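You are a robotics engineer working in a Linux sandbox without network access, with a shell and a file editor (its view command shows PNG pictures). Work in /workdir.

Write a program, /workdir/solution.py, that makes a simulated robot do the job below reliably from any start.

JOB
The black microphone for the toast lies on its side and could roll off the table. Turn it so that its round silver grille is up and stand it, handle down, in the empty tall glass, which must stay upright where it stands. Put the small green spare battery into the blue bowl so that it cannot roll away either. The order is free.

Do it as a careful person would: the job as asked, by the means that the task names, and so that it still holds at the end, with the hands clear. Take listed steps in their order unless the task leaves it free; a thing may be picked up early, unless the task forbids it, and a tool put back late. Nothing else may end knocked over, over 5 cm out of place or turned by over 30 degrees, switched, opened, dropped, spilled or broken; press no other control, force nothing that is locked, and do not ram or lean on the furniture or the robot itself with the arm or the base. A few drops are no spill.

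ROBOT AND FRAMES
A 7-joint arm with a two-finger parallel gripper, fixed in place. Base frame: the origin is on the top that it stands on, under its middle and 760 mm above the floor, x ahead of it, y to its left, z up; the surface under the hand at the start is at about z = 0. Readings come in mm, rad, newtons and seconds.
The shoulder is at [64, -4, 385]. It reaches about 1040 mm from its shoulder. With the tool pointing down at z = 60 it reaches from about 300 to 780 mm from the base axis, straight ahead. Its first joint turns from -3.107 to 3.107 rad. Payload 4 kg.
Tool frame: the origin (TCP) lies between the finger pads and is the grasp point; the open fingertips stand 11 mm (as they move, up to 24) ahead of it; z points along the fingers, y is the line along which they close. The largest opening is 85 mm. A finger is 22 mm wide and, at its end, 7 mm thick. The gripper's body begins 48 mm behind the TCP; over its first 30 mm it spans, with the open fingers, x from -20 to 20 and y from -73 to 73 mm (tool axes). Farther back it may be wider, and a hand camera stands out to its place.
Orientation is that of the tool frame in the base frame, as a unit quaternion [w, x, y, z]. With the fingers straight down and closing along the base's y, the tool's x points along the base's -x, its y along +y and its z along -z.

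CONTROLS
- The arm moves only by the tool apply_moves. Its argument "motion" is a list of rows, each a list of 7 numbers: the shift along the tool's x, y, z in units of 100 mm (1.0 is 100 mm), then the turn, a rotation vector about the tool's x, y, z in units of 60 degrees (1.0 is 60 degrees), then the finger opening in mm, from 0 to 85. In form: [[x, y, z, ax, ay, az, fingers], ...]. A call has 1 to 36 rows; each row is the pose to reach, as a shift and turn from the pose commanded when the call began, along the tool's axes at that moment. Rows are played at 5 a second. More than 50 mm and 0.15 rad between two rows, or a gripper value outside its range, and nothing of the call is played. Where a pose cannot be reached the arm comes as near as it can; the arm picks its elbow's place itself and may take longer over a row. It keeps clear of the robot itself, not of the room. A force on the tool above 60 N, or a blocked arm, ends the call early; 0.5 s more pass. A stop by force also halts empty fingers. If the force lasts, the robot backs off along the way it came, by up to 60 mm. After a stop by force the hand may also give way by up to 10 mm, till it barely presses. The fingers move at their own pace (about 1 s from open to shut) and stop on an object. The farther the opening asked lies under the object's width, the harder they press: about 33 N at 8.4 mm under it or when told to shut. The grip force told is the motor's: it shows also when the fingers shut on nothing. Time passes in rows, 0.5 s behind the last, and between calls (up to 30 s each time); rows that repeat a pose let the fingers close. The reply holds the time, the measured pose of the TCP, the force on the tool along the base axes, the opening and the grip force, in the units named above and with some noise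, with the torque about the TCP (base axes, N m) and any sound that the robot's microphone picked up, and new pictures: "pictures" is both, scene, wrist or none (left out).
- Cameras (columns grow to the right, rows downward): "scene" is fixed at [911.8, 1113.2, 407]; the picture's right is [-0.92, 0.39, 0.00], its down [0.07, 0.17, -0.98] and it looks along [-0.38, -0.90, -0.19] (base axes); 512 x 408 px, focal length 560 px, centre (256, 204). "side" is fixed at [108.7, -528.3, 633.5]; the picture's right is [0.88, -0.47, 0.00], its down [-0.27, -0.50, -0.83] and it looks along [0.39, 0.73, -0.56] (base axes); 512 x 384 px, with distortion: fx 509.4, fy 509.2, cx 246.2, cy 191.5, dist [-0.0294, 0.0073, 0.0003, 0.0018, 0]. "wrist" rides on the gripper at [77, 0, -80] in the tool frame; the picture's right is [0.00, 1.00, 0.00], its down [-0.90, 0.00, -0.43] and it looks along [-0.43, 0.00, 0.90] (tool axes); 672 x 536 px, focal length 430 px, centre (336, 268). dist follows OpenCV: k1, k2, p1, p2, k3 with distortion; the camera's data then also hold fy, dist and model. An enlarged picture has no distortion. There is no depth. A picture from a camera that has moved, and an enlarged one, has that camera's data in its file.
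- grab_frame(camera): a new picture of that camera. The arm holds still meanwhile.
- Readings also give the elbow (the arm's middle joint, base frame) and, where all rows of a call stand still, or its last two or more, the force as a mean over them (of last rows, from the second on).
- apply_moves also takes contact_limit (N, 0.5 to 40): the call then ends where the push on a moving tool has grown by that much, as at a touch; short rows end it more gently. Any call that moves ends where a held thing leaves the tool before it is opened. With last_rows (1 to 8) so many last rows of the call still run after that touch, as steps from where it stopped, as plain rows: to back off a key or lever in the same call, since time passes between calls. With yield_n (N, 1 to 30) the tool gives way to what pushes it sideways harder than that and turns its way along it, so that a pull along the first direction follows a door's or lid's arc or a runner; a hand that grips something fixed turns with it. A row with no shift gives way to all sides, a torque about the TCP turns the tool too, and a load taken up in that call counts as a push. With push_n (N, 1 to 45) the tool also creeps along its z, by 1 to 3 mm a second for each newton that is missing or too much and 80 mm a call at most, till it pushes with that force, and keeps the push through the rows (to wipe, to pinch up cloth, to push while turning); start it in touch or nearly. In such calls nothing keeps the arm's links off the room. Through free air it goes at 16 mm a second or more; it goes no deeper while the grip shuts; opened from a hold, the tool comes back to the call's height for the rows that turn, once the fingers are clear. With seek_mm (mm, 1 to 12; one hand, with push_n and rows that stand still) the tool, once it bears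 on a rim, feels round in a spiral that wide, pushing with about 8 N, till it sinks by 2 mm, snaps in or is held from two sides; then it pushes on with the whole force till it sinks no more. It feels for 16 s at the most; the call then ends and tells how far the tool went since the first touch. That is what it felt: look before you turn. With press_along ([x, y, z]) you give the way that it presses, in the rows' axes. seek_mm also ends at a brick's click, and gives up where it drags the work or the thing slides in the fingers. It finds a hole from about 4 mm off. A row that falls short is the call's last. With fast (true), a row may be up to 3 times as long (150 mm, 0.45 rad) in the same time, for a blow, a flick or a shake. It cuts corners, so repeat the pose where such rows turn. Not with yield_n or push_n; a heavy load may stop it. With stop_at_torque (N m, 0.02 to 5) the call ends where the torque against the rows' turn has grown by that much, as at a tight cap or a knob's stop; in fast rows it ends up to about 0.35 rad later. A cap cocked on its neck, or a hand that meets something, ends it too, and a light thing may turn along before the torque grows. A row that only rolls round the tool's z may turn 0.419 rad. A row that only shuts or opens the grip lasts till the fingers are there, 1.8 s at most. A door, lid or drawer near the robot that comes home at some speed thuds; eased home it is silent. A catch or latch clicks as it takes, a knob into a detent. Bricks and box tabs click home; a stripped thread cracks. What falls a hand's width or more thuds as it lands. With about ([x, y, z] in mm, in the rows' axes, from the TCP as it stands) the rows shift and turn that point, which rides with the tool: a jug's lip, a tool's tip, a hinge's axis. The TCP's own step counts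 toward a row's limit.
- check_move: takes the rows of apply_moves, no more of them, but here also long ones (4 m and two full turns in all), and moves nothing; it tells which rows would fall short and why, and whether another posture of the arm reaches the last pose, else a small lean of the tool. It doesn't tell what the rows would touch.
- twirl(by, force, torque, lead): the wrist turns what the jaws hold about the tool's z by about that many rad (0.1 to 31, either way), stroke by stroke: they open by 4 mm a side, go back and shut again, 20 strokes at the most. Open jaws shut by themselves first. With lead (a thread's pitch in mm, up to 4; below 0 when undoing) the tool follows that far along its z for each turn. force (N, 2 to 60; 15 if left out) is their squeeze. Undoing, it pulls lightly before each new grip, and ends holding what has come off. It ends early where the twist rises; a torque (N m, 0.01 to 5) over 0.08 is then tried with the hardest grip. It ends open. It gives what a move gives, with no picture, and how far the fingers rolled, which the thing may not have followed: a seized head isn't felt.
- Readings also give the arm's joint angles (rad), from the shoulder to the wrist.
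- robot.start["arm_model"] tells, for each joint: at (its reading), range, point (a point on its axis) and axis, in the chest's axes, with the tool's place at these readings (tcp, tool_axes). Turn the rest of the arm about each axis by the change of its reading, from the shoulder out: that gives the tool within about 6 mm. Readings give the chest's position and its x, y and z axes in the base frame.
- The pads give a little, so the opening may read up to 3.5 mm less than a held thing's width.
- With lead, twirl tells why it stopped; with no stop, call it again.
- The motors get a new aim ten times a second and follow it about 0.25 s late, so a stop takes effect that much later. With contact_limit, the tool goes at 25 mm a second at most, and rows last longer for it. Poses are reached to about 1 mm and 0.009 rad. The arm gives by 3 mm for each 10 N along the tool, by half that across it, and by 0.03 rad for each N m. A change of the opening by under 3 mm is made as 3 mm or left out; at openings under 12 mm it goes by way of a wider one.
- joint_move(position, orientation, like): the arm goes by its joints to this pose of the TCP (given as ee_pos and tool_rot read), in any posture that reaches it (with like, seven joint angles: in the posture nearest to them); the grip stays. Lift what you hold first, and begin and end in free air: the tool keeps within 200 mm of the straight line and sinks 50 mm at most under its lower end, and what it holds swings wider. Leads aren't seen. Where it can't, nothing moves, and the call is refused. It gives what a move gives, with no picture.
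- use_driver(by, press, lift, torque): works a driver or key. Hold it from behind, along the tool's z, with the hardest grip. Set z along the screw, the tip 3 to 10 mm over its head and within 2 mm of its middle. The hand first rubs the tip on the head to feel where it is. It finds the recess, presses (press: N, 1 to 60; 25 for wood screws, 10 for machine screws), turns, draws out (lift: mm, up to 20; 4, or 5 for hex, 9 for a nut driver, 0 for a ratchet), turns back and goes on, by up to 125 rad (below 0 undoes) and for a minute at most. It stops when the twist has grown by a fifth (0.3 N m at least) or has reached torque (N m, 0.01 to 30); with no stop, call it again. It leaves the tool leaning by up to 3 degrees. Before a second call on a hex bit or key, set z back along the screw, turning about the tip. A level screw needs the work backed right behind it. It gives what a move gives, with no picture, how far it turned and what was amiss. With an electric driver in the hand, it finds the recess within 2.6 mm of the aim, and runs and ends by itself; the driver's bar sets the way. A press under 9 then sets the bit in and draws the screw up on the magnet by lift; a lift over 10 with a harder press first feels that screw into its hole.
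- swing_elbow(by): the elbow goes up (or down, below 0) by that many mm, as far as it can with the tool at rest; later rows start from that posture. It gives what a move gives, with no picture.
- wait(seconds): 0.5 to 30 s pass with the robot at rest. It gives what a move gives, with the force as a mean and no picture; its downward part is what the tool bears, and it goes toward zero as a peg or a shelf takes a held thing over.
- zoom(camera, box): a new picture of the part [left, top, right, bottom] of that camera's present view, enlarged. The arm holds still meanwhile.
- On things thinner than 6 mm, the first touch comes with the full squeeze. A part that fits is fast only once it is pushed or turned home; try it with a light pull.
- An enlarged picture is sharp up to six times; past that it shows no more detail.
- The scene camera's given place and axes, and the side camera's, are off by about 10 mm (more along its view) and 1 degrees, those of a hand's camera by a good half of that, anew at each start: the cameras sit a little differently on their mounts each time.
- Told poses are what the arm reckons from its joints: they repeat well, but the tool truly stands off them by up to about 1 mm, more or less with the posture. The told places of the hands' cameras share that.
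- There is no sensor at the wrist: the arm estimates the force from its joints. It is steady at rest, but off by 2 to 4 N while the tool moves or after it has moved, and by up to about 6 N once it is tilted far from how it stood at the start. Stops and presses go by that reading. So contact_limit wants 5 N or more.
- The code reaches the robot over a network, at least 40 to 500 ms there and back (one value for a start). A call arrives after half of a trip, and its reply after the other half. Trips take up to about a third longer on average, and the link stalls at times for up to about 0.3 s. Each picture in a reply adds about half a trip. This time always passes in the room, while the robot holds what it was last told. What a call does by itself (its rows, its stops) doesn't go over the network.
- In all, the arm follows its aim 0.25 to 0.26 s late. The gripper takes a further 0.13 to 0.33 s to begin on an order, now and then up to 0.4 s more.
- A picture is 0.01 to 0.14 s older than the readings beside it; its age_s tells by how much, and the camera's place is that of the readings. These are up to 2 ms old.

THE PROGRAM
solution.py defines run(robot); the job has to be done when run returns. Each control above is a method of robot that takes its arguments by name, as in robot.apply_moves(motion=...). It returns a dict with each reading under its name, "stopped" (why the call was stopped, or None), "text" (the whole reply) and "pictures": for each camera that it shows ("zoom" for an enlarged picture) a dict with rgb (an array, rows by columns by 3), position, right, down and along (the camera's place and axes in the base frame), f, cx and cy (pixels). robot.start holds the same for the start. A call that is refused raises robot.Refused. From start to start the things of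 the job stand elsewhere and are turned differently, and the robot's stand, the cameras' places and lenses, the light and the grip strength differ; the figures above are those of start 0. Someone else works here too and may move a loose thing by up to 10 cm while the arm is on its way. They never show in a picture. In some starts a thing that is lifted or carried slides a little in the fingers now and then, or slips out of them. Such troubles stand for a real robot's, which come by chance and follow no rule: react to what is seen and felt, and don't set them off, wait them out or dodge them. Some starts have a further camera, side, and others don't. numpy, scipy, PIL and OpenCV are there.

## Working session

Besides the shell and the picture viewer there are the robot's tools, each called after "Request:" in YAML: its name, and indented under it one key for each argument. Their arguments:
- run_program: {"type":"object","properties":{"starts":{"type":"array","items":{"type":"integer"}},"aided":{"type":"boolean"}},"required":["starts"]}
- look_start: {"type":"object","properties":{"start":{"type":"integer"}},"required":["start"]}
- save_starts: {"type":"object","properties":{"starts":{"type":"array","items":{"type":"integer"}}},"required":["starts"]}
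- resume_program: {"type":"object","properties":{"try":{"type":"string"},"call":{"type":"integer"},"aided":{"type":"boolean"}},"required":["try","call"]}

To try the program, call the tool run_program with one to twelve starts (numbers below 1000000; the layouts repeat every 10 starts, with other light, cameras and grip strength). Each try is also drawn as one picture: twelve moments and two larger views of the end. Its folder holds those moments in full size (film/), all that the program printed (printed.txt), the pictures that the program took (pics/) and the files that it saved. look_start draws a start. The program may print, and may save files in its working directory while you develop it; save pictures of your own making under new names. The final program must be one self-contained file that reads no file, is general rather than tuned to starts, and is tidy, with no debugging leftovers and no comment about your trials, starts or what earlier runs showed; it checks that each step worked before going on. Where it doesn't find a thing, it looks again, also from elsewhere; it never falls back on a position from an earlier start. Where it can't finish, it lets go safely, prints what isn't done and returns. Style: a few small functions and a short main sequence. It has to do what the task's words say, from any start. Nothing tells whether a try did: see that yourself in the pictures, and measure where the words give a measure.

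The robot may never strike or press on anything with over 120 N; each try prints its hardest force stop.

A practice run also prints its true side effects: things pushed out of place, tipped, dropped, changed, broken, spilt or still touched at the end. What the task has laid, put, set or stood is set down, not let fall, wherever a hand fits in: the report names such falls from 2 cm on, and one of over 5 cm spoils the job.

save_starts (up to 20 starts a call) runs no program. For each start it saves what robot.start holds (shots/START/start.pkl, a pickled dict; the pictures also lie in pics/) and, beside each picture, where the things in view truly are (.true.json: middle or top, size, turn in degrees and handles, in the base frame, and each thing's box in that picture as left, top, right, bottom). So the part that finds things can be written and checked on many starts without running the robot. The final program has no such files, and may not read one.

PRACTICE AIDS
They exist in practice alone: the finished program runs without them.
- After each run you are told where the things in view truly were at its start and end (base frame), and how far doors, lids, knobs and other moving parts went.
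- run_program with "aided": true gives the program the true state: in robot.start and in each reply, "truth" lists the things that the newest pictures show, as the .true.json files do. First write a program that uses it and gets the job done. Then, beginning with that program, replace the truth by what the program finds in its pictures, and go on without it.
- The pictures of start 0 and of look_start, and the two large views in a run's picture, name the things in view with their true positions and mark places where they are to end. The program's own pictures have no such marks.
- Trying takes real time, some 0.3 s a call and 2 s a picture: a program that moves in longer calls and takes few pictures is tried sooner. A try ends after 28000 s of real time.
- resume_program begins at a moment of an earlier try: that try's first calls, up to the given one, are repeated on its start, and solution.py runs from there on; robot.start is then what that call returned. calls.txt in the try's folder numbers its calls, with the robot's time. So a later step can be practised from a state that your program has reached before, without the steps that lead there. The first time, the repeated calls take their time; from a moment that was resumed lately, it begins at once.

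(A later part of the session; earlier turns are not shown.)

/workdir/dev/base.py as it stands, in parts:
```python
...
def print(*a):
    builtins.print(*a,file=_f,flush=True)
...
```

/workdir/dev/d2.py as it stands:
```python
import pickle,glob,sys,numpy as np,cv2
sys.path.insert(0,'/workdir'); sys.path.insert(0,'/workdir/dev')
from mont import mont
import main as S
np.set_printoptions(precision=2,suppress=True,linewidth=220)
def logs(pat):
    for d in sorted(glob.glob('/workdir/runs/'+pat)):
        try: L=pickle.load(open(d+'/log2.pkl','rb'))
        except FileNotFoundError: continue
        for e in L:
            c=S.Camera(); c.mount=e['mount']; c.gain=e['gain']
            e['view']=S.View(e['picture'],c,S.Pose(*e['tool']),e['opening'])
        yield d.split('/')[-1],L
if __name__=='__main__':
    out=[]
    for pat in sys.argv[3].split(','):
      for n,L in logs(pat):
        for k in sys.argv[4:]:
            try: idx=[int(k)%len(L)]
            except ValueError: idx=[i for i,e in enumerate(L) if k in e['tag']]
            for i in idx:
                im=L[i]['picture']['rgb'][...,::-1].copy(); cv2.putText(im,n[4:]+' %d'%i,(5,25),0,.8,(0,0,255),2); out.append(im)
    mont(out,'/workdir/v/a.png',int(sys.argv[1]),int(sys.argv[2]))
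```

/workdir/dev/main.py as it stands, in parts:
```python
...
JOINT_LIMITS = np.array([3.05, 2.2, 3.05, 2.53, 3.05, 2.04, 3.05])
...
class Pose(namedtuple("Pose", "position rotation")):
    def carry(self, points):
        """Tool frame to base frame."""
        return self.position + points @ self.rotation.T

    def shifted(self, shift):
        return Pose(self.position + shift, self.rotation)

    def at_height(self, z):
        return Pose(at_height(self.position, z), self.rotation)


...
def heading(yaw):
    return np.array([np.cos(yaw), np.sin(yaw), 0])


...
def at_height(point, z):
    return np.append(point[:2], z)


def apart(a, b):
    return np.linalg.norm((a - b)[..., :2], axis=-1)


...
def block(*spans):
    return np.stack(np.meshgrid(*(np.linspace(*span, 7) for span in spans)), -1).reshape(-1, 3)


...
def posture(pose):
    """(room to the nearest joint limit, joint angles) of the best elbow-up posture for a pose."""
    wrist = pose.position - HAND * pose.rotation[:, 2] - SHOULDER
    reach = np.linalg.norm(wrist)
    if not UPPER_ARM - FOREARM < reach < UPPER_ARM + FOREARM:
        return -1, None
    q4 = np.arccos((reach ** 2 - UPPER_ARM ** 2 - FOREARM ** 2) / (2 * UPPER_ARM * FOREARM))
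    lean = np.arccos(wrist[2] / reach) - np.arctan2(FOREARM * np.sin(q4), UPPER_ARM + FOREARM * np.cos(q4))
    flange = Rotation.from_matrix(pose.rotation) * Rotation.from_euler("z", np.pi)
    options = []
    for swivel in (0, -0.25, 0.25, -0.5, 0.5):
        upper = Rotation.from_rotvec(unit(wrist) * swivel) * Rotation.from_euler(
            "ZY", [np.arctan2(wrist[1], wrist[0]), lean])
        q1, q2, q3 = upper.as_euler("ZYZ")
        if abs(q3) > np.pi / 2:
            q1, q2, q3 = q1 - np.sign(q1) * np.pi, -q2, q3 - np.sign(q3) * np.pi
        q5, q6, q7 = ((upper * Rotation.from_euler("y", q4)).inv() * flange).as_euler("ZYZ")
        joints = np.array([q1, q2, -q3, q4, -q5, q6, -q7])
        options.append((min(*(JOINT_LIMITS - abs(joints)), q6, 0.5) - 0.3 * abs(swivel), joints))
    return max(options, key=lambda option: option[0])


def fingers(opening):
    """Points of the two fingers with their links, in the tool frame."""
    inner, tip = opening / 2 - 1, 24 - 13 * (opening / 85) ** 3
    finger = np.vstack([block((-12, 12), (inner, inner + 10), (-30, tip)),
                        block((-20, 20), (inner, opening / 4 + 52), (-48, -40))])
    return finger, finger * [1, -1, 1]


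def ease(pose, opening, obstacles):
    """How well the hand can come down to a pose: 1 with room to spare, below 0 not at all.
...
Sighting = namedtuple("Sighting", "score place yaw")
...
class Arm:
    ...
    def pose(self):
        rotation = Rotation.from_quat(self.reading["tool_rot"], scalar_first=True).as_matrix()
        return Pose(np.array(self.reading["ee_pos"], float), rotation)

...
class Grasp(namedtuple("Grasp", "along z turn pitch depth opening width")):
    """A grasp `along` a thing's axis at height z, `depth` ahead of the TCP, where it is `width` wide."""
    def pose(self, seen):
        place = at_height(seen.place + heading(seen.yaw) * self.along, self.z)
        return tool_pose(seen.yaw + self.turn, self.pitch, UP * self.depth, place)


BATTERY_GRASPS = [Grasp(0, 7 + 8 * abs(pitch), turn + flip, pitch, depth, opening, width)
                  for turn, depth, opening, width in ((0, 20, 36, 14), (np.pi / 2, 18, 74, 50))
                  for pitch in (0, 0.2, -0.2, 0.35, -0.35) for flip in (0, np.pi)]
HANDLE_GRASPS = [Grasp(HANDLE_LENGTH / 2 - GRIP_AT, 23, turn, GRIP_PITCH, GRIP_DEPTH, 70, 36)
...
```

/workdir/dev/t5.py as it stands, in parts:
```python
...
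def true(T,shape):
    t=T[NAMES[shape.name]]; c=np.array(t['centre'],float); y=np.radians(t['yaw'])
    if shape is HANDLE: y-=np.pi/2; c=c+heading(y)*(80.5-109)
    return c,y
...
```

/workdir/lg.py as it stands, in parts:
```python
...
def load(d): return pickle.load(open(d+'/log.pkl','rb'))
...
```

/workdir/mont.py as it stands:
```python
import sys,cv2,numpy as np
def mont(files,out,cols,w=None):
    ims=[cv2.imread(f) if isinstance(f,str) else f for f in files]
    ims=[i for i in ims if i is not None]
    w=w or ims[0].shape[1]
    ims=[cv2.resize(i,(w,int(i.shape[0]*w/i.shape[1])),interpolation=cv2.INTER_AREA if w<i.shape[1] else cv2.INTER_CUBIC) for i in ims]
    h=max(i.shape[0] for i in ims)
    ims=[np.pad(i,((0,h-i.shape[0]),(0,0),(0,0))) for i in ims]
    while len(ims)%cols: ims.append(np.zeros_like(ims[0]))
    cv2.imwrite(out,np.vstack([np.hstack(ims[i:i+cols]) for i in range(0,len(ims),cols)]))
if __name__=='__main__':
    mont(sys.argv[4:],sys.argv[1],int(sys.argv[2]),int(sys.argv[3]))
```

```bash
cd /workdir && python3 -c "
import pickle,numpy as np
s=pickle.load(open('shots/2/start.pkl','rb'))
print(s.keys())
import pprint; pprint.pprint(s['arm_model'])
"; ls runs | tail -30; cat runs/008_start22/dbg.txt | head -80; ls shots/2 shots/2/pics
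```

```text
dict_keys(['stopped', 'text', 'clock', 'ee_pos', 'tool_rot', 'ft_force', 'moment', 'opening', 'grasp_force', 'joint angles', 'elbow', 'chest position', 'chest axes', 'pictures', 'arm_model'])
{'at': [1.19956, 0.58067, -0.03299, 1.39469, 0.0192, 1.16483, 1.90904],
 'axis': [[0.0, 0.0, 1.0],
          [-0.9319, 0.3628, 0.0],
          [-0.199, -0.5112, -0.8361],
          [-0.9414, 0.3368, 0.0181],
          [-0.303, -0.8681, 0.3933],
          [-0.9441, 0.3297, 0.0005],
          [-0.0001, -0.0018, 1.0]],
 'point': [[60.0, 0.0, -128.3],
           [65.0, -1.9, 0.0],
           [112.8, 103.3, 175.9],
           [148.7, 213.0, 351.9],
           [205.8, 396.1, 270.1],
           [237.8, 488.1, 228.4],
           [237.6, 488.4, 61.0]],
 'range': [[-3.05433, 3.05433],
           [-2.19911, 2.19911],
           [-3.05433, 3.05433],
           [0.03491, 2.53073],
           [-3.05433, 3.05433],
           [-2.04204, 2.04204],
           [-3.05433, 3.05433]],
 'slides': [False, False, False, False, False, False, False],
 'tcp': [237.6, 488.7, -81.1],
 'tool_axes': [[-1.0, -0.0023, -0.0001],
               [-0.0023, 1.0, 0.0018],
               [0.0001, 0.0018, -1.0]]}
004_start9
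005_start0
005_start11
005_start5
006_start1
006_start12
006_start13
006_start14
006_start15
006_start2
006_start3
006_start4
006_start6
006_start7
006_start8
006_start9
007_start0
007_start1
008_start22
008_start23
008_start24
008_start25
008_start26
008_start27
008_start28
008_start29
008_start30
008_start31
008_start34
008_start35
1.0 set_grip [481.4, 98.7, 382.5] open 85.1 F [0.0, 0.1, 0.1] q [-0.4  0.5 -1.   1.5  0.5  1.4  2.5] 
   = easiest [0] rated 1.00
8.9 travel<look_from<survey [157.5, 392.6, 455.1] open 85.1 F [0.4, -0.4, 0.0] q [ 1.2 -0.1 -0.1  1.9 -0.   0.9  0. ] 
   look 0 look_from<survey
   = easiest [0] rated 1.00
11.6 travel<look_from<survey [379.0, 248.3, 455.5] open 85.1 F [-1.1, -0.4, 0.8] q [ 0.7 -0.1  0.   1.9  0.   0.9  0. ] 
   look 1 look_from<survey
   = easiest [0] rated 1.00
14.2 travel<look_from<survey [464.5, -0.6, 455.4] open 85.1 F [0.3, 1.4, 1.7] q [ 0.  -0.1  0.   1.9 -0.   0.9  0. ] 
   look 2 look_from<survey
   = easiest [0] rated 1.00
16.9 travel<look_from<survey [378.7, -249.9, 455.6] open 85.1 F [0.3, 1.1, 0.1] q [-0.6 -0.1  0.   1.9 -0.   0.9  0. ] 
   look 3 look_from<survey
   = easiest [0] rated 1.00
19.6 travel<look_from<survey [157.5, -392.0, 454.9] open 85.1 F [0.3, 0.7, 0.1] q [-1.3 -0.1  0.   1.9  0.   0.9  0. ] 
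   look 4 look_from<survey
   = easiest [3] rated 1.00
27.8 travel<look_from<look_at_rim<find_glass [315.3, 166.2, 345.7] open 85.1 F [-0.2, 0.6, 0.5] q [ 0.4  0.1 -0.1  2.   0.   1.1 -0. ] 
   look 5 look_from<look_at_rim<find_glass
   = locate_rim 130 0.81 [317.  173.9 134.5] 0.0
   = easiest [0] rated 1.00
34.8 travel<look_from<look_at_rim<find_glass [321.8, 253.5, 234.5] open 85.1 F [0.1, -0.6, 0.5] q [ 1.   0.4  0.   2.   0.3  0.8 -2. ] 
   look 6 look_from<look_at_rim<find_glass
   = easiest [0] rated 1.00
47.5 travel<look_from<look_at_rim<find_glass [392.8, 148.6, 234.5] open 85.1 F [-0.5, -0.1, -0.6] q [ 0.2  0.4 -0.   2.  -0.3  0.8  2. ] 
   look 7 look_from<look_at_rim<find_glass
   = locate_rim 22 0.81 [317.  173.9 134.5] 0.0
   = locate_rim 22 0.78 [318.3 175.  134.5] 0.0
   = locate_rim 22 0.78 [318.3 169.2 134.5] 0.0
   = locate_rim 22 0.20 [313.5 172.9 134.5] 0.0
   = locate_rim 22 0.77 [314.6 171.5 134.5] 0.0
   = locate_rim 22 0.35 [313.7 178.  134.5] 0.0
   = locate_rim 22 0.03 [330.5 166.9 134.5] 0.0
   = locate_rim 22 0.03 [322.1 164.9 134.5] 0.0
   = locate_rim 5 0.78 [320.3 173.4 134.5] 0.0
   = locate_rim 5 0.77 [320.4 173.3 134.5] 0.0
   = locate_rim 5 0.78 [320.4 173.1 134.5] 0.0
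   = locate_rim 5 0.20 [316.3 174.1 134.5] 0.0
   = locate_rim 5 0.75 [320.1 173.1 134.5] 0.0
   = locate_rim 5 0.34 [320.4 173.8 134.5] 0.0
   = locate_rim 5 0.03 [317.4 169.7 134.5] 0.0
   = locate_rim 5 0.02 [315.7 171.4 134.5] 0.0
   = calibrate [320.4 173.2 134.5] [ 0.8 -3.6  5.5  0.   0.3  0. ] true [321.0, 174.0, 11.0]
   = locate bowl 0.89 [458. 418.  60.] 0.0
   = locate bowl 0.90 [458.9 415.8  60. ] 0.0
   = locate bowl 0.28 [460.9 399.1  60. ] 0.0
   = locate bowl 0.11 [418.1  24.9  60. ] 0.0
   = locate bowl 0.11 [ 359.4 -201.5   60. ] 0.0
   = locate battery 0.75 [224.  175.4   9. ] 73.0
   = locate battery 0.83 [224.2 173.1   9. ] 72.2
   = locate battery 0.83 [224.9 173.7   9. ] 75.5
   = locate battery 0.13 [ 161.5 -358.4    9. ] 130.6
   = locate battery 0.13 [ -88.  -360.2    9. ] 14.7
   = locate bowl 0.89 [458. 418.  60.] 0.0
   = locate bowl 0.90 [458.9 415.8  60. ] 0.0
   = locate bowl 0.28 [460.9 399.1  60. ] 0.0
   = locate bowl 0.11 [418.1  24.9  60. ] 0.0
   = locate bowl 0.11 [ 359.4 -201.5   60. ] 0.0
   = locate microphone 0.84 [191.4 375.4  27. ] 314.9
   = locate microphone 0.69 [190.2 374.4  27. ] 314.1
   = locate microphone 0.43 [ 792.3 -294.2   27. ] 225.6
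   = locate microphone 0.56 [ 554.8 -109.1   27. ] 42.1
   = locate microphone 0.50 [ 496.1 -642.8   27. ] 45.6
56.5 set_grip<let_go<back_off [392.6, 148.7, 234.5] open 85.1 F [-0.6, 0.0, -0.7] q [ 0.2  0.4 -0.   2.  -0.3  0.8  2. ] 
59.0 move<let_go<back_off [406.3, 117.7, 360.8] open 85.1 F [-0.7, -0.2, 0.7] q [ 0.1  0.2  0.   1.8 -0.3  1.2  2. ] 
60.0 set_grip [406.3, 118.0, 360.4] open 85.1 F [-0.8, -0.1, 1.0] q [ 0.1  0.2  0.   1.8 -0.3  1.2  2. ] 
   = easiest [0] rated 1.00
66.5 travel<look_from<survey [157.8, 391.9, 455.3] open 85.1 F [-0.6, 0.3, 0.3] q [ 1.2 -0.1 -0.1  1.9 -0.   0.9  0. ] 
   look 8 look_from<survey
   = easiest [0] rated 1.00
69.3 travel<look_from<survey [379.0, 248.5, 455.1] open 85.1 F [0.8, 0.8, -0.1] q [ 0.7 -0.1  0.1  1.9  0.   0.9 -0. ] 
   look 9 look_from<survey
   = easiest [0] rated 1.00
72.0 travel<look_from<survey [464.1, -0.6, 455.4] open 85.1 F [0.5, 0.1, 0.3] q [ 0.  -0.1  0.   1.9 -0.   0.9  0. ] 
   look 10 look_from<survey
   = easiest [0] rated 1.00
74.6 travel<look_from<survey [378.5, -248.8, 454.9] open 85.1 F [0.6, 1.2, 0.2] q [-0.6 -0.1  0.   1.9  0.   0.9  0. ] 
   look 11 look_from<survey
   = easiest [0] rated 1.00
77.4 travel<look_from<survey [157.4, -392.6, 455.4] open 85.1 F [0.3, 0.9, 0.0] q [-1.3 -0.1  0.   1.9 -0.   0.9  0. ] 
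shots/2:
pics
start.pkl

shots/2/pics:
000_scene.json
000_scene.png
000_scene.true.json
000_side.json
000_side.png
000_side.true.json
000_wrist.json
000_wrist.png
000_wrist.true.json
```

```bash
cd /workdir && python3 - <<'E'
import json,glob
for s in range(20):
    T={}
    for f in glob.glob(f'shots/{s}/pics/*.true.json'):
        d=json.load(open(f))
        L=d if isinstance(d,list) else d.get('things',d)
        for t in L: T[t['name']]=t
    print(s,[(n,[round(x) for x in t.get('centre',t.get('top'))],t.get('yaw')) for n,t in T.items()])
E
```

```text
0 [('microphone', [451, 209, 21], 180.0), ('glass', [341, 37, 11], -157.0), ('aa battery', [547, -169, 7], 82.0), ('small bowl', [670, 20, 31], -90.0), ('fork', [351, 419, 6], -88.0), ('sausage slice', [165, 347, 13], -90.0), ('soup plate', [148, 371, 24], -1.0), ('glass charger plate', [150, 370, 10], 96.0), ('boiled egg half', [129, 373, 17], -98.0), ('tall glass', [341, 37, 68], -157.0), ('soup spoon', [653, 420, 7], -90.0)]
1 [('microphone', [451, 159, 21], 180.0), ('glass', [515, -263, 11], 82.0), ('aa battery', [514, -189, 7], 72.0), ('small bowl', [670, -30, 31], -90.0), ('tall glass', [515, -263, 68], 82.0), ('fork', [650, -303, 6], 93.0)]
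2 [('microphone', [171, 396, 21], -135.0), ('glass', [321, 174, 11], 18.0), ('aa battery', [225, 182, 7], -106.0), ('small bowl', [459, 417, 31], -45.0), ('soup spoon', [164, 688, 7], -45.0), ('fork', [-48, 473, 6], -43.0), ('tall glass', [321, 174, 68], 18.0), ('boiled egg half', [353, 776, 17], 41.0), ('soup plate', [338, 791, 24], -44.0), ('glass charger plate', [339, 792, 10], 87.0)]
3 [('microphone', [401, 159, 21], 180.0), ('glass', [398, -287, 11], 105.0), ('aa battery', [513, 195, 7], 35.0), ('small bowl', [620, -30, 31], -90.0), ('tall glass', [398, -287, 68], 105.0), ('fork', [600, -303, 6], 93.0), ('boiled egg half', [780, -252, 17], -111.0)]
4 [('microphone', [451, 159, 21], 180.0), ('glass', [567, -352, 11], 101.0), ('aa battery', [424, -275, 7], -108.0), ('small bowl', [670, -30, 31], -90.0), ('tall glass', [567, -352, 68], 101.0), ('fork', [650, -303, 6], 93.0), ('boiled egg half', [830, -253, 17], -111.0), ('soup plate', [850, -263, 24], 98.0), ('glass charger plate', [850, -260, 10], -141.0)]
5 [('microphone', [451, 159, 21], 180.0), ('glass', [480, -303, 11], -105.0), ('aa battery', [449, -99, 7], -97.0), ('small bowl', [670, -30, 31], -90.0), ('tall glass', [480, -303, 68], -105.0), ('fork', [650, -303, 6], 93.0)]
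6 [('microphone', [431, -207, 21], 135.0), ('glass', [131, -209, 11], -16.0), ('aa battery', [159, -544, 7], 102.0), ('small bowl', [453, -495, 31], -135.0), ('tall glass', [131, -209, 68], -16.0)]
7 [('microphone', [431, -206, 21], 135.0), ('glass', [65, -255, 11], 82.0), ('aa battery', [288, -536, 7], 62.0), ('small bowl', [453, -495, 31], -135.0), ('fork', [509, 13, 6], -133.0), ('soup spoon', [723, -199, 7], -135.0)]
8 [('microphone', [401, 159, 21], 180.0), ('glass', [274, -146, 11], 45.0), ('aa battery', [466, -268, 7], 25.0), ('small bowl', [620, -30, 31], -90.0), ('tall glass', [274, -146, 68], 45.0), ('fork', [600, -303, 6], 93.0)]
9 [('microphone', [401, 209, 21], 180.0), ('glass', [471, -136, 11], 145.0), ('aa battery', [461, 153, 7], -99.0), ('small bowl', [620, 20, 31], -90.0), ('tall glass', [471, -136, 68], 145.0), ('fork', [600, -253, 6], 93.0)]
10 [('microphone', [451, 209, 21], 180.0), ('glass', [341, 37, 11], -157.0), ('aa battery', [547, -169, 7], 82.0), ('small bowl', [670, 20, 31], -90.0), ('fork', [351, 419, 6], -88.0), ('tall glass', [341, 37, 68], -157.0), ('sausage slice', [165, 347, 13], -90.0), ('soup plate', [148, 371, 24], -1.0), ('glass charger plate', [150, 370, 10], 96.0), ('boiled egg half', [129, 373, 17], -98.0)]
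11 [('microphone', [451, 159, 21], 180.0), ('glass', [515, -263, 11], 82.0), ('aa battery', [514, -189, 7], 72.0), ('small bowl', [670, -30, 31], -90.0), ('fork', [351, 369, 6], -88.0), ('soup spoon', [653, 370, 7], -90.0), ('sausage slice', [165, 297, 13], -90.0)]
12 [('microphone', [171, 396, 21], -135.0), ('glass', [321, 174, 11], 18.0), ('aa battery', [225, 182, 7], -106.0), ('small bowl', [459, 417, 31], -45.0), ('tall glass', [321, 174, 68], 18.0)]
13 [('microphone', [401, 159, 21], 180.0), ('glass', [398, -287, 11], 105.0), ('aa battery', [513, 195, 7], 35.0), ('small bowl', [620, -30, 31], -90.0), ('fork', [301, 369, 6], -88.0), ('soup spoon', [603, 370, 7], -90.0)]
14 [('microphone', [451, 159, 21], 180.0), ('glass', [567, -352, 11], 101.0), ('aa battery', [424, -275, 7], -108.0), ('small bowl', [670, -30, 31], -90.0), ('tall glass', [567, -352, 68], 101.0), ('fork', [650, -303, 6], 93.0), ('boiled egg half', [830, -253, 17], -111.0)]
15 [('microphone', [451, 159, 21], 180.0), ('glass', [480, -303, 11], -105.0), ('aa battery', [449, -99, 7], -97.0), ('small bowl', [670, -30, 31], -90.0), ('tall glass', [480, -303, 68], -105.0), ('fork', [650, -303, 6], 93.0)]
16 [('microphone', [431, -206, 21], 135.0), ('glass', [131, -209, 11], -16.0), ('aa battery', [159, -543, 7], 102.0), ('small bowl', [453, -495, 31], -135.0), ('tall glass', [131, -209, 68], -16.0), ('fork', [246, -674, 6], 48.0)]
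17 [('microphone', [431, -206, 21], 135.0), ('glass', [65, -255, 11], 82.0), ('aa battery', [288, -536, 7], 62.0), ('small bowl', [453, -495, 31], -135.0), ('fork', [509, 13, 6], -133.0), ('soup spoon', [723, -199, 7], -135.0), ('sausage slice', [327, 93, 13], -135.0), ('soup plate', [331, 122, 24], -46.0), ('glass charger plate', [332, 120, 10], 51.0), ('boiled egg half', [320, 137, 17], -143.0)]
18 [('microphone', [401, 159, 21], 180.0), ('glass', [274, -146, 11], 45.0), ('aa battery', [466, -268, 7], 25.0), ('small bowl', [620, -30, 31], -90.0), ('fork', [600, -303, 6], 93.0), ('tall glass', [274, -146, 68], 45.0), ('boiled egg half', [780, -252, 17], -111.0), ('soup plate', [800, -263, 24], 98.0), ('glass charger plate', [800, -260, 10], -141.0)]
19 [('microphone', [401, 209, 21], 180.0), ('glass', [471, -136, 11], 145.0), ('aa battery', [461, 153, 7], -99.0), ('small bowl', [620, 20, 31], -90.0), ('soup spoon', [603, 420, 7], -90.0), ('fork', [301, 419, 6], -88.0), ('boiled egg half', [799, 349, 17], -4.0), ('tall glass', [471, -136, 68], 145.0), ('soup plate', [798, 370, 24], -89.0), ('glass charger plate', [800, 370, 10], 42.0), ('sausage slice', [822, 387, 13], -90.0)]
```

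```bash
cd /workdir && cat > dev/t20.py <<'E'
from d2 import *
for place in ([224.2,173.1,9],[225,182,9]):
  seen=S.Sighting(1,np.array(place),np.radians(73))
  obst=[(320.4,173.2,134.5,31.4),(458.9,415.8,60,68)]+[(*S.at_height(np.array([191.4,375.4,27])+S.heading(np.radians(314.9))*a,50),25) for a in range(-115,80,20)]
  for g in S.BATTERY_GRASPS:
    p=g.pose(seen)
    body = [S.block((-20, 20), (-73, 73), (-80, -48)), S.block((-42, 42), (-42, 42), (-200, -80)),S.block((55, 95), (-30, 30), (-100, -62))]
    hand = p.carry(np.vstack([*S.fingers(g.opening), *body]))[:, None]
    gaps=[]
    for th in (S.STAND,obst[:1],obst[1:]):
        things=np.array(th)
        gaps.append(np.maximum(S.apart(hand, things[:, :3]) - things[:, 3], hand[..., 2] - things[:, 2]).min())
    r0,j0=S.posture(p); r1,j1=S.posture(p.shifted(S.UP*170))
    print('turn %.2f pitch %.2f'%(g.turn,g.pitch),np.array(gaps),'%.2f %.2f'%(r0,r1),j0,j1)
E
cd dev && python3 t20.py; cd ..; grep -n "" runs/006_start2/printed.txt | head -60
```

```text
turn 0.00 pitch 0.00 [ 23.17 -10.73  39.  ] -0.08 0.08 [ 1.04  0.96  0.3   2.53 -2.49  0.41  2.94] [ 0.81  0.26  0.    2.45 -0.    0.43  0.46]
turn 3.14 pitch 0.00 [ 23.17 -10.73  86.38] -0.08 0.08 [ 1.04  0.96  0.3   2.53 -2.49  0.41 -0.2 ] [ 0.81  0.26  0.    2.45 -0.    0.43 -2.68]
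turn 0.00 pitch 0.20 [16.32 -2.25 57.84] -0.18 -0.09 [ 0.65  1.08  0.    2.71 -2.98  0.82 -2.64] [ 0.65  0.19 -0.    2.62 -0.6   0.21  1.2 ]
turn 3.14 pitch 0.20 [ 26.3  -12.43  67.37] 0.12 0.18 [ 1.14  0.94  0.31  2.34 -1.15  0.2  -1.64] [ 0.91  0.36 -0.    2.28  0.11  0.68 -2.87]
turn 0.00 pitch -0.20 [ 26.3  -12.43  20.09] 0.12 0.25 [ 1.14  0.94  0.31  2.34 -1.15  0.2   1.5 ] [ 0.91  0.36 -0.    2.28  0.11  0.68  0.27]
turn 3.14 pitch -0.20 [ 16.32  -2.25 107.06] -0.18 -0.09 [ 0.65  1.08  0.    2.71 -2.98  0.82  0.5 ] [ 0.65  0.19 -0.    2.62 -0.6   0.21 -1.94]
turn 0.00 pitch 0.35 [14.77  6.45 69.4 ] -0.28 -0.21 [ 0.46  1.3  -0.    2.81 -2.87  1.23 -2.45] [ 0.46  0.2  -0.    2.74 -1.75  0.26  2.53]
turn 3.14 pitch 0.35 [ 28.74 -12.43  54.68] 0.26 0.29 [ 1.18  0.97  0.3   2.19 -0.4   0.37 -2.44] [ 1.34  0.51  0.51  2.16 -0.13  0.86 -2.61]
turn 0.00 pitch -0.35 [ 28.74 -12.43  10.2 ] 0.34 0.37 [ 0.96  0.94 -0.    2.19  0.31  0.36  0.01] [0.96 0.46 0.   2.16 0.14 0.86 0.2 ]
turn 3.14 pitch -0.35 [ 14.77   6.45 116.08] -0.28 -0.21 [ 0.46  1.3  -0.    2.81 -2.87  1.23  0.69] [ 0.46  0.2   0.    2.74 -1.75  0.26 -0.61]
turn 1.57 pitch 0.00 [-0.58 18.57 56.33] -0.07 0.07 [ 1.04  0.97  0.3   2.53 -2.5   0.41 -1.76] [ 0.81  0.26  0.    2.46 -0.    0.42  2.03]
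turn 4.71 pitch 0.00 [ 46.67 -27.88  56.33] -0.07 0.07 [ 1.04  0.97  0.3   2.53 -2.5   0.41  1.38] [ 0.81  0.26  0.    2.46 -0.    0.42 -1.11]
turn 1.57 pitch 0.20 [14.8  -4.04 59.58] 0.11 0.17 [ 0.6   0.93 -0.    2.42 -2.02  0.17 -2.  ] [ 0.6   0.33 -0.    2.36 -0.28  0.59  2.49]
turn 4.71 pitch 0.20 [ 24.39 -16.54  55.26] -0.06 0.01 [ 1.08  1.   -0.    2.59  2.74  0.52  2.12] [ 1.08  0.25 -0.    2.52  0.55  0.38 -1.89]
turn 1.57 pitch -0.20 [-13.25  38.87  55.26] -0.06 0.01 [ 1.08  1.   -0.    2.59  2.74  0.52 -1.02] [1.08 0.25 0.   2.52 0.55 0.38 1.25]
turn 4.71 pitch -0.20 [ 64.79 -29.62  59.58] 0.11 0.17 [ 0.6   0.93 -0.    2.42 -2.02  0.17  1.14] [ 0.6   0.33 -0.    2.36 -0.28  0.59 -0.65]
turn 1.57 pitch 0.35 [ 29.32 -19.35  63.38] 0.21 0.25 [ 0.48  0.95  0.    2.31 -1.06  0.28 -2.84] [ 0.48  0.41 -0.    2.28 -0.36  0.74  2.67]
turn 4.71 pitch 0.35 [ 9.14 -1.19 55.26] -0.06 -0.02 [1.3  1.06 0.   2.59 2.49 0.6  2.1 ] [ 1.3   0.29 -0.    2.55  0.88  0.46 -2.42]
turn 1.57 pitch -0.35 [-22.05  50.55  55.26] -0.06 -0.02 [ 1.3   1.06 -0.    2.59  2.49  0.6  -1.04] [ 1.3   0.29 -0.    2.55  0.88  0.46  0.72]
turn 4.71 pitch -0.35 [ 73.87 -29.62  63.38] 0.22 0.25 [ 0.48  0.95  0.    2.31 -1.06  0.28  0.3 ] [ 0.48  0.41 -0.    2.28 -0.36  0.74 -0.47]
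turn 0.00 pitch 0.00 [ 24.04 -10.59  39.  ] -0.05 0.10 [ 1.06  0.96  0.3   2.51 -2.44  0.39  2.87] [ 0.83  0.27 -0.    2.43 -0.    0.44  0.44]
turn 3.14 pitch 0.00 [ 24.04 -10.59  77.56] -0.05 0.10 [ 1.06  0.96  0.3   2.51 -2.44  0.39 -0.27] [ 0.83  0.27 -0.    2.43 -0.    0.44 -2.7 ]
turn 0.00 pitch 0.20 [16.74 -6.66 55.77] -0.16 -0.07 [ 0.69  1.06 -0.    2.69 -2.98  0.78 -2.68] [ 0.69  0.2   0.    2.6  -0.57  0.21  1.14]
turn 3.14 pitch 0.20 [ 26.41 -10.59  58.55] 0.14 0.19 [ 0.69  0.93 -0.31  2.32  1.25  0.34  2.25] [ 1.38  0.43  0.59  2.26 -0.22  0.71 -2.5 ]
turn 0.00 pitch -0.20 [ 26.41 -10.59  20.09] 0.14 0.27 [ 0.69  0.93 -0.31  2.32  1.25  0.34 -0.89] [ 0.93  0.37 -0.    2.26  0.11  0.7   0.26]
turn 3.14 pitch -0.20 [16.74 -6.66 98.26] -0.16 -0.07 [ 0.69  1.06 -0.    2.69 -2.98  0.78  0.47] [ 0.69  0.2   0.    2.6  -0.57  0.21 -2.01]
turn 0.00 pitch 0.35 [14.06  0.37 67.12] -0.26 -0.20 [ 0.51  1.27 -0.    2.79 -2.88  1.19 -2.51] [ 0.51  0.21 -0.    2.73 -1.77  0.24  2.51]
turn 3.14 pitch 0.35 [ 30.55 -10.59  45.85] 0.29 0.32 [ 1.19  0.97  0.3   2.17 -0.38  0.4  -2.47] [ 1.34  0.52  0.5   2.14 -0.13  0.87 -2.63]
turn 0.00 pitch -0.35 [ 30.55 -10.59   4.25] 0.36 0.39 [ 0.97  0.94 -0.    2.17  0.28  0.38  0.03] [ 0.97  0.47 -0.    2.14  0.13  0.87  0.2 ]
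turn 3.14 pitch -0.35 [ 14.06   0.37 107.28] -0.26 -0.20 [ 0.51  1.27 -0.    2.79 -2.88  1.19  0.64] [ 0.51  0.21 -0.    2.73 -1.77  0.24 -0.63]
turn 1.57 pitch 0.00 [ 2.06 20.69 47.4 ] -0.05 0.09 [ 1.06  0.96  0.3   2.51 -2.45  0.39 -1.84] [ 0.83  0.27 -0.    2.44 -0.    0.43  2.01]
turn 4.71 pitch 0.00 [ 46.1  -30.09  47.4 ] -0.05 0.09 [ 1.06  0.96  0.3   2.51 -2.45  0.39  1.31] [ 0.83  0.27 -0.    2.44 -0.    0.43 -1.13]
turn 1.57 pitch 0.20 [17.43 -1.69 50.7 ] 0.13 0.19 [ 0.62  0.92 -0.    2.4  -1.91  0.17 -2.13] [ 0.62  0.34 -0.    2.34 -0.28  0.6   2.47]
turn 4.71 pitch 0.20 [ 23.99 -14.8   46.52] -0.04 0.03 [1.1  0.98 0.   2.57 2.71 0.48 2.14] [ 1.1   0.26 -0.    2.5   0.53  0.39 -1.89]
turn 1.57 pitch -0.20 [-14.38  40.92  46.52] -0.04 0.03 [ 1.1   0.98 -0.    2.57  2.71  0.48 -1.  ] [ 1.1   0.26 -0.    2.5   0.53  0.39  1.25]
turn 4.71 pitch -0.20 [ 66.17 -30.58  50.7 ] 0.13 0.19 [ 0.62  0.92 -0.    2.4  -1.91  0.17  1.01] [ 0.62  0.34 -0.    2.34 -0.28  0.6  -0.67]
turn 1.57 pitch 0.35 [ 30.77 -16.47  54.7 ] 0.16 0.27 [ 0.5   0.95 -0.    2.29 -1.04  0.29 -2.89] [ 0.5   0.42 -0.    2.26 -0.37  0.74  2.65]
turn 4.71 pitch 0.35 [ 9.37  0.6  46.51] -0.04 0.00 [ 1.31  1.04 -0.    2.57  2.44  0.56  2.15] [ 1.31  0.3  -0.    2.53  0.85  0.47 -2.4 ]
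turn 1.57 pitch -0.35 [-23.1   53.64  46.51] -0.04 0.00 [ 1.31  1.04 -0.    2.57  2.44  0.56 -0.99] [ 1.31  0.3  -0.    2.53  0.85  0.47  0.74]
turn 4.71 pitch -0.35 [ 75.37 -30.88  54.7 ] 0.24 0.27 [ 0.5   0.95 -0.    2.29 -1.04  0.29  0.26] [ 0.5   0.42 -0.    2.26 -0.37  0.74 -0.49]
```

View /workdir/shots/2/pics/000_scene.png

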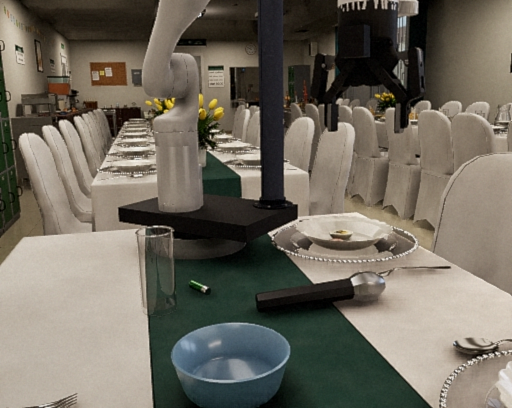

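```bash
cd /workdir && python3 - <<'E'
import re
s=open('dev/main.py').read()
s=s.replace("""        joints = np.array([q1, q2, -q3, q4, -q5, q6, -q7])
        options.append((min(*(JOINT_LIMITS - abs(joints)), q6, 0.5) - 0.3 * abs(swivel), joints))
""","""        if abs(q5) > 2 and q6 < 0.8:
            q5, q6, q7 = q5 - np.sign(q5) * np.pi, -q6, q7 - np.sign(q7) * np.pi
        joints = np.array([q1, q2, -q3, q4, -q5, q6, -q7])
        options.append((min(*(JOINT_LIMITS - abs(joints)), np.clip(q6, 0.2, 0.5)) - 0.3 * abs(swivel), joints))
""")
s=s.replace("""                  for turn, depth, opening, width in ((0, 20, 36, 14), (np.pi / 2, 18, 74, 50))
""","""                  for turn, depth, opening, width in ((0, 20, 36, 14), (0.3, 20, 42, 14), (-0.3, 20, 42, 14),
                                                      (0.55, 20, 48, 14), (-0.55, 20, 48, 14), (np.pi / 2, 18, 74, 50))
""")
open('dev/main.py','w').write(s)
E
cd dev && python3 t20.py | awk '{print}' | sed 's/\[ */[/g' | head -60 | cut -c1-150; grep -i -A12 "true\|glass" ../runs/006_start2/*.txt | head -40; ls ../runs/006_start2
```

```text
turn 0.00 pitch 0.00 [23.17 -10.73  39.  ] -0.00 0.08 [0.81  0.94  0.    2.53 -0.   -0.33  0.46] [0.81  0.26  0.    2.45 -0.    0.43  0.46]
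turn 3.14 pitch 0.00 [23.17 -10.73  86.38] -0.00 0.08 [0.81  0.94 -0.    2.53 -0.   -0.33 -2.68] [0.81  0.26  0.    2.45 -0.    0.43 -2.68]
turn 0.00 pitch 0.20 [16.32 -2.25 57.84] -0.18 -0.09 [0.65  1.08  0.    2.71 -2.98  0.82 -2.64] [0.65  0.19 -0.    2.62 -0.6   0.21  1.2 ]
turn 3.14 pitch 0.20 [26.3  -12.43  67.37] 0.19 0.18 [0.91 0.91 0.   2.34 0.71 0.11 2.79] [0.91  0.36 -0.    2.28  0.11  0.68 -2.87]
turn 0.00 pitch -0.20 [26.3  -12.43  20.09] 0.19 0.25 [0.91  0.91  0.    2.34  0.71  0.11 -0.35] [0.91  0.36 -0.    2.28  0.11  0.68  0.27]
turn 3.14 pitch -0.20 [16.32  -2.25 107.06] -0.18 -0.09 [0.65  1.08  0.    2.71 -2.98  0.82  0.5 ] [0.65  0.19 -0.    2.62 -0.6   0.21 -1.94]
turn 0.00 pitch 0.35 [14.77  6.45 69.4 ] -0.28 -0.21 [0.46  1.3  -0.    2.81 -2.87  1.23 -2.45] [0.46  0.2  -0.    2.74 -1.75  0.26  2.53]
turn 3.14 pitch 0.35 [28.74 -12.43  54.68] 0.26 0.29 [1.18  0.97  0.3   2.19 -0.4   0.37 -2.44] [1.34  0.51  0.51  2.16 -0.13  0.86 -2.61]
turn 0.00 pitch -0.35 [28.74 -12.43  10.2 ] 0.34 0.37 [0.96  0.94 -0.    2.19  0.31  0.36  0.01] [0.96 0.46 0.   2.16 0.14 0.86 0.2 ]
turn 3.14 pitch -0.35 [14.77   6.45 116.08] -0.28 -0.21 [0.46  1.3  -0.    2.81 -2.87  1.23  0.69] [0.46  0.2   0.    2.74 -1.75  0.26 -0.61]
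turn 0.30 pitch 0.00 [24.31 -8.2  39.  ] -0.00 0.08 [0.81  0.94 -0.    2.53 -0.   -0.33  0.76] [0.81  0.26  0.    2.45 -0.    0.43  0.76]
turn 3.44 pitch 0.00 [24.31 -8.2  89.21] -0.00 0.08 [0.81  0.94 -0.    2.53 -0.   -0.33 -2.38] [0.81  0.26  0.    2.45  0.    0.43 -2.38]
turn 0.30 pitch 0.20 [24.23 -8.2  57.84] -0.13 -0.05 [0.58  1.04 -0.    2.66  0.27 -0.69  0.78] [0.58  0.21 -0.    2.58 -0.61  0.29  1.58]
turn 3.44 pitch 0.20 [24.12 -8.2  67.86] 0.16 0.22 [0.97  0.91 -0.    2.37  1.33  0.12  2.41] [0.97  0.35 -0.    2.31  0.19  0.65 -2.69]
turn 0.30 pitch -0.20 [24.12 -8.2  21.95] 0.16 0.22 [0.97  0.91 -0.    2.37  1.33  0.12 -0.74] [0.97  0.35 -0.    2.31  0.19  0.65  0.45]
turn 3.44 pitch -0.20 [24.23  -8.2  109.92] -0.13 -0.05 [0.58  1.04  0.    2.66  0.27 -0.69 -2.36] [0.58  0.21  0.    2.58 -0.61  0.29 -1.56]
turn 0.30 pitch 0.35 [24.23 -7.8  70.16] -0.19 -0.13 [0.35  1.16 -0.    2.72 -2.72  0.9  -2.21] [0.35  0.24 -0.    2.66 -1.23  0.35  2.41]
turn 3.44 pitch 0.35 [24.12 -7.72 57.47] 0.22 0.25 [0.83  0.97 -0.3   2.23  1.01  0.5   2.66] [1.45  0.49  0.53  2.2  -0.05  0.79 -2.47]
turn 0.30 pitch -0.35 [24.12 -7.72 11.86] 0.30 0.33 [1.05  0.94  0.    2.23  0.57  0.32 -0.05] [1.05  0.44 -0.    2.2   0.24  0.82  0.33]
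turn 3.44 pitch -0.35 [24.23  -7.8  119.25] -0.19 -0.13 [0.35  1.16 -0.    2.72 -2.72  0.9   0.93] [0.35  0.24 -0.    2.66 -1.23  0.35 -0.73]
turn -0.30 pitch 0.00 [25.58  3.36 39.  ] -0.00 0.08 [0.81  0.94 -0.    2.53 -0.   -0.33  0.16] [0.81  0.26  0.    2.45 -0.    0.43  0.16]
turn 2.84 pitch 0.00 [22.07  3.36 75.87] -0.00 0.07 [0.81  0.94 -0.    2.53 -0.   -0.33 -2.98] [0.81  0.26  0.    2.45 -0.    0.43 -2.98]
turn -0.30 pitch 0.20 [17.57 17.09 56.51] -0.20 -0.11 [0.75  1.11  0.    2.73 -3.09  0.9  -2.96] [0.75  0.18 -0.    2.64 -0.33  0.14  0.54]
turn 2.84 pitch 0.20 [29.27 -15.35  58.28] 0.13 0.18 [1.08  0.93  0.31  2.32 -1.12  0.25 -1.9 ] [1.31  0.43  0.59  2.27 -0.28  0.73 -2.67]
turn -0.30 pitch -0.20 [34.63 -15.35  28.67] 0.20 0.26 [0.85  0.91  0.    2.32  0.23  0.11 -0.1 ] [0.85  0.37 -0.    2.27  0.04  0.7   0.09]
turn 2.84 pitch -0.20 [7.33 17.09 95.5 ] -0.20 -0.11 [0.75  1.11  0.    2.73 -3.09  0.9   0.18] [0.75  0.18 -0.    2.64 -0.33  0.14 -2.6 ]
turn -0.30 pitch 0.35 [7.82 18.12 69.29] -0.34 -0.26 [0.67  1.43 -0.    2.87 -3.04  1.5  -2.86] [0.67  0.18  0.    2.79  0.56 -0.19 -0.27]
turn 2.84 pitch 0.35 [38.93 -24.79  46.94] 0.29 0.24 [1.08  0.97  0.3   2.17 -0.51  0.44 -2.53] [1.49  0.63  0.89  2.14 -0.44  0.98 -2.47]
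turn -0.30 pitch -0.35 [42.66 -24.79  23.68] 0.36 0.39 [0.86  0.94 -0.    2.17  0.1   0.38  0.01] [0.86  0.47 -0.    2.14  0.05  0.88  0.07]
turn 2.84 pitch -0.35 [2.19  27.06 108.07] -0.34 -0.26 [0.67  1.43 -0.    2.87 -3.04  1.5   0.28] [0.67  0.18 -0.    2.79  0.56 -0.19  2.87]
turn 0.55 pitch 0.00 [22.87 -10.85  39.  ] -0.00 0.08 [0.81  0.94 -0.    2.53  0.   -0.33  1.01] [0.81  0.26  0.    2.45 -0.    0.43  1.01]
turn 3.69 pitch 0.00 [22.87 -10.85  81.45] -0.00 0.08 [0.81  0.94 -0.    2.53 -0.   -0.33 -2.13] [0.81  0.26  0.    2.45 -0.    0.43 -2.13]
turn 0.55 pitch 0.20 [25.05 -11.24  56.51] -0.08 -0.01 [0.55  1.   -0.    2.61  0.36 -0.56  0.96] [0.55  0.23 -0.    2.54 -0.56  0.37  1.8 ]
turn 3.69 pitch 0.20 [16.83 -4.43 62.52] 0.13 0.19 [1.01  0.92 -0.    2.4   1.83  0.15  2.11] [1.01  0.33 -0.    2.34  0.25  0.62 -2.55]
turn 0.55 pitch -0.20 [16.83 -4.43 20.09] 0.13 0.19 [1.01  0.92 -0.    2.4   1.83  0.15 -1.03] [1.01  0.33 -0.    2.34  0.25  0.62  0.6 ]
turn 3.69 pitch -0.20 [25.05 -11.24 102.08] -0.08 -0.01 [0.55  1.   -0.    2.61  0.36 -0.56 -2.18] [0.55  0.23 -0.    2.54 -0.56  0.37 -1.34]
turn 0.55 pitch 0.35 [29.12 -11.24  69.4 ] -0.10 -0.05 [0.32  1.07 -0.    2.63  0.58 -0.67  1.02] [0.32  0.27  0.    2.58 -0.94  0.44  2.4 ]
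turn 3.69 pitch 0.35 [14.32  3.54 49.9 ] 0.17 0.28 [0.9   0.97 -0.3   2.29  1.21  0.51  2.63] [1.12  0.42 -0.    2.25  0.32  0.77 -2.71]
turn 0.55 pitch -0.35 [14.32  3.54 10.87] 0.24 0.28 [1.12  0.94  0.    2.29  0.89  0.29 -0.2 ] [1.12  0.42 -0.    2.25  0.32  0.77  0.43]
turn 3.69 pitch -0.35 [29.12 -11.24 112.45] -0.10 -0.05 [0.32  1.07 -0.    2.63  0.58 -0.67 -2.12] [0.32  0.27 -0.    2.58 -0.94  0.44 -0.74]
turn -0.55 pitch 0.00 [36.42  2.38 55.5 ] -0.00 0.08 [0.81  0.94 -0.    2.53  0.   -0.33 -0.09] [0.81  0.26  0.    2.45 -0.    0.43 -0.09]
turn 2.59 pitch 0.00 [6.4   5.7  72.43] -0.00 0.00 [0.81  0.94 -0.    2.53 -0.   -0.33  3.05] [1.42  0.33  0.75  2.45 -0.48  0.49 -2.68]
turn -0.55 pitch 0.20 [19.52  2.25 61.47] -0.20 -0.11 [0.84 1.11 0.   2.73 3.11 0.91 3.04] [0.84  0.17  0.    2.64  0.19  0.13 -0.3 ]
turn 2.59 pitch 0.20 [22.53 -8.6  56.89] 0.13 0.19 [1.02  0.93  0.31  2.32 -1.17  0.29 -2.04] [0.33  0.43 -0.59  2.27  0.3   0.74  2.72]
turn -0.55 pitch -0.20 [49.26 -8.6  53.39] 0.20 0.26 [0.79  0.91 -0.    2.32 -0.12  0.11  0.05] [0.79  0.37  0.    2.27 -0.02  0.7  -0.05]
turn 2.59 pitch -0.20 [-5.64 23.85 87.91] -0.20 -0.11 [0.84  1.11  0.    2.73  3.11  0.91 -0.1 ] [0.84  0.17 -0.    2.64  0.19  0.13  2.84]
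turn -0.55 pitch 0.35 [9.36  4.01 69.4 ] -0.35 -0.27 [0.89  1.44 -0.    2.88  3.08  1.53  2.99] [0.89  0.18 -0.    2.8  -0.31 -0.19  0.15]
turn 2.59 pitch 0.35 [32.08 -10.18  46.44] 0.29 0.24 [1.    0.97  0.3   2.17 -0.62  0.47 -2.59] [1.41  0.63  0.89  2.14 -0.49  1.01 -2.6 ]
turn -0.55 pitch -0.35 [59.3  -10.18  46.44] 0.36 0.39 [0.78  0.94 -0.    2.17 -0.05  0.39 -0.01] [0.78  0.47  0.    2.14 -0.03  0.88 -0.04]
turn 2.59 pitch -0.35 [-10.05  36.23  98.04] -0.35 -0.27 [0.89  1.44  0.    2.88  3.08  1.53 -0.15] [0.89  0.18 -0.    2.8  -0.31 -0.19 -2.99]
turn 1.57 pitch 0.00 [-0.58 18.57 56.33] 0.00 0.07 [0.81  0.94 -0.    2.53 -0.   -0.33  2.03] [0.81  0.26  0.    2.46 -0.    0.42  2.03]
turn 4.71 pitch 0.00 [46.67 -27.88  56.33] 0.00 0.07 [0.81  0.94 -0.    2.53 -0.   -0.33 -1.11] [0.81  0.26  0.    2.46 -0.    0.42 -1.11]
turn 1.57 pitch 0.20 [14.8  -4.04 59.58] 0.11 0.17 [0.6   0.93 -0.    2.42  1.13 -0.17  1.14] [0.6   0.33 -0.    2.36 -0.28  0.59  2.49]
turn 4.71 pitch 0.20 [24.39 -16.54  55.26] -0.06 0.01 [1.08  1.   -0.    2.59 -0.4  -0.52 -1.02] [1.08  0.25 -0.    2.52  0.55  0.38 -1.89]
turn 1.57 pitch -0.20 [-13.25  38.87  55.26] -0.06 0.01 [1.08  1.   -0.    2.59 -0.4  -0.52  2.12] [1.08 0.25 0.   2.52 0.55 0.38 1.25]
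turn 4.71 pitch -0.20 [64.79 -29.62  59.58] 0.11 0.17 [0.6   0.93 -0.    2.42  1.13 -0.17 -2.  ] [0.6   0.33 -0.    2.36 -0.28  0.59 -0.65]
turn 1.57 pitch 0.35 [29.32 -19.35  63.38] 0.21 0.25 [0.48  0.95  0.    2.31 -1.06  0.28 -2.84] [0.48  0.41 -0.    2.28 -0.36  0.74  2.67]
turn 4.71 pitch 0.35 [9.14 -1.19 55.26] -0.06 -0.02 [1.3   1.06  0.    2.59 -0.65 -0.6  -1.04] [1.3   0.29 -0.    2.55  0.88  0.46 -2.42]
turn 1.57 pitch -0.35 [-22.05  50.55  55.26] -0.06 -0.02 [1.3   1.06 -0.    2.59 -0.65 -0.6   2.1 ] [1.3   0.29 -0.    2.55  0.88  0.46  0.72]
turn 4.71 pitch -0.35 [73.87 -29.62  63.38] 0.22 0.25 [0.48  0.95  0.    2.31 -1.06  0.28  0.3 ] [0.48  0.41 -0.    2.28 -0.36  0.74 -0.47]
calls.txt
dbg.txt
film
film.png
log.pkl
pics
printed.txt
solution.py
```

```bash
cd /workdir && grep -n -i "glass\|TRUE" runs/006_start2/dbg.txt | head -20; python3 - <<'E'
import pickle
for n in ('006_start2','006_start12'):
    L=pickle.load(open(f'runs/{n}/log.pkl','rb'))
    print(type(L),len(L))
    for e in L:
        T=e.get('T') or e.get('truth')
        if isinstance(T,list): T={t['name']:t for t in T}
        if T and 'glass' in T: print(e.get('tag'),T['glass'].get('centre'),T['glass'].get('top'),T['glass'].get('yaw'))
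E
```

```text
<class 'list'> 22Traceback (most recent call last):
  File "<stdin>", line 6, in <module>
AttributeError: 'tuple' object has no attribute 'get'
```

```bash
cd /workdir && cat > dev/t21.py <<'E'
from d2 import *
from scipy.spatial.transform import Rotation as R
seen=S.Sighting(1,np.array([225,182,9.]),np.radians(74))
obst=[(321,174,134.5,31.4),(458.9,415.8,60,68)]+[(*S.at_height(np.array([191.4,375.4,27])+S.heading(np.radians(314.9))*a,50),25) for a in range(-115,80,20)]
res=[]
for turn in (0,.3,-.3,.55,-.55,.75,-.75):
 for flip in (0,np.pi):
  for pitch in np.arange(-.9,.91,.15):
   for along in (0,12,-12):
    g=S.Grasp(along,7+8*abs(pitch),turn+flip,pitch,20,36+22*abs(turn),14)
    p=g.pose(seen)
    res.append((S.ease(p,g.opening,obst),turn,flip,pitch,along))
res.sort(reverse=True)
for r in res[:40]: print(np.array(r))
E
cd dev; python3 t21.py
```

```text
[ 1.    0.55  3.14  0.6  12.  ]
[ 1.    0.55  3.14  0.45 12.  ]
[0.83 0.55 3.14 0.45 0.  ]
[0.83 0.55 3.14 0.6  0.  ]
[0.81 0.3  3.14 0.75 0.  ]
[ 0.8   0.3   3.14  0.6  12.  ]
[0.79 0.55 3.14 0.75 0.  ]
[ 0.73  0.75  0.   -0.3  12.  ]
[  0.69   0.3    3.14   0.9  -12.  ]
[ 0.65  0.75  3.14  0.45 12.  ]
[ 0.65  0.75  3.14  0.6  12.  ]
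[ 0.63  0.55  3.14  0.3  12.  ]
[ 0.62  0.75  3.14  0.3  12.  ]
[ 0.59  0.3   3.14  0.75 12.  ]
[ 0.56  0.75  0.   -0.3   0.  ]
[0.56 0.75 3.14 0.3  0.  ]
[  0.51   0.55   3.14   0.45 -12.  ]
[  0.51   0.55   3.14   0.6  -12.  ]
[  0.51   0.55   3.14   0.75 -12.  ]
[  0.51   0.55   0.    -0.45 -12.  ]
[ 0.49  0.75  0.   -0.45 12.  ]
[  0.49   0.75   3.14   0.3  -12.  ]
[  0.49   0.75   0.    -0.3  -12.  ]
[ 0.48  0.55  0.   -0.3  12.  ]
[  0.44   0.3    3.14   0.75 -12.  ]
[ 0.42  0.75  3.14  0.15 12.  ]
[ 0.42  0.75  0.   -0.15 12.  ]
[ 0.4   0.75  3.14  0.75 12.  ]
[0.39 0.3  3.14 0.6  0.  ]
[  0.39   0.55   3.14   0.9  -12.  ]
[ 0.38  0.55  3.14  0.75 12.  ]
[0.36 0.55 3.14 0.3  0.  ]
[ 0.36  0.55  0.   -0.3   0.  ]
[ 0.34  0.3   3.14  0.45 12.  ]
[0.3  0.75 3.14 0.15 0.  ]
[ 0.3   0.75  0.   -0.15  0.  ]
[ 0.29  0.3   3.14  0.9  12.  ]
[0.29 0.3  3.14 0.9  0.  ]
[0.29 0.55 3.14 0.9  0.  ]
[0.29 0.75 3.14 0.45 0.  ]
```

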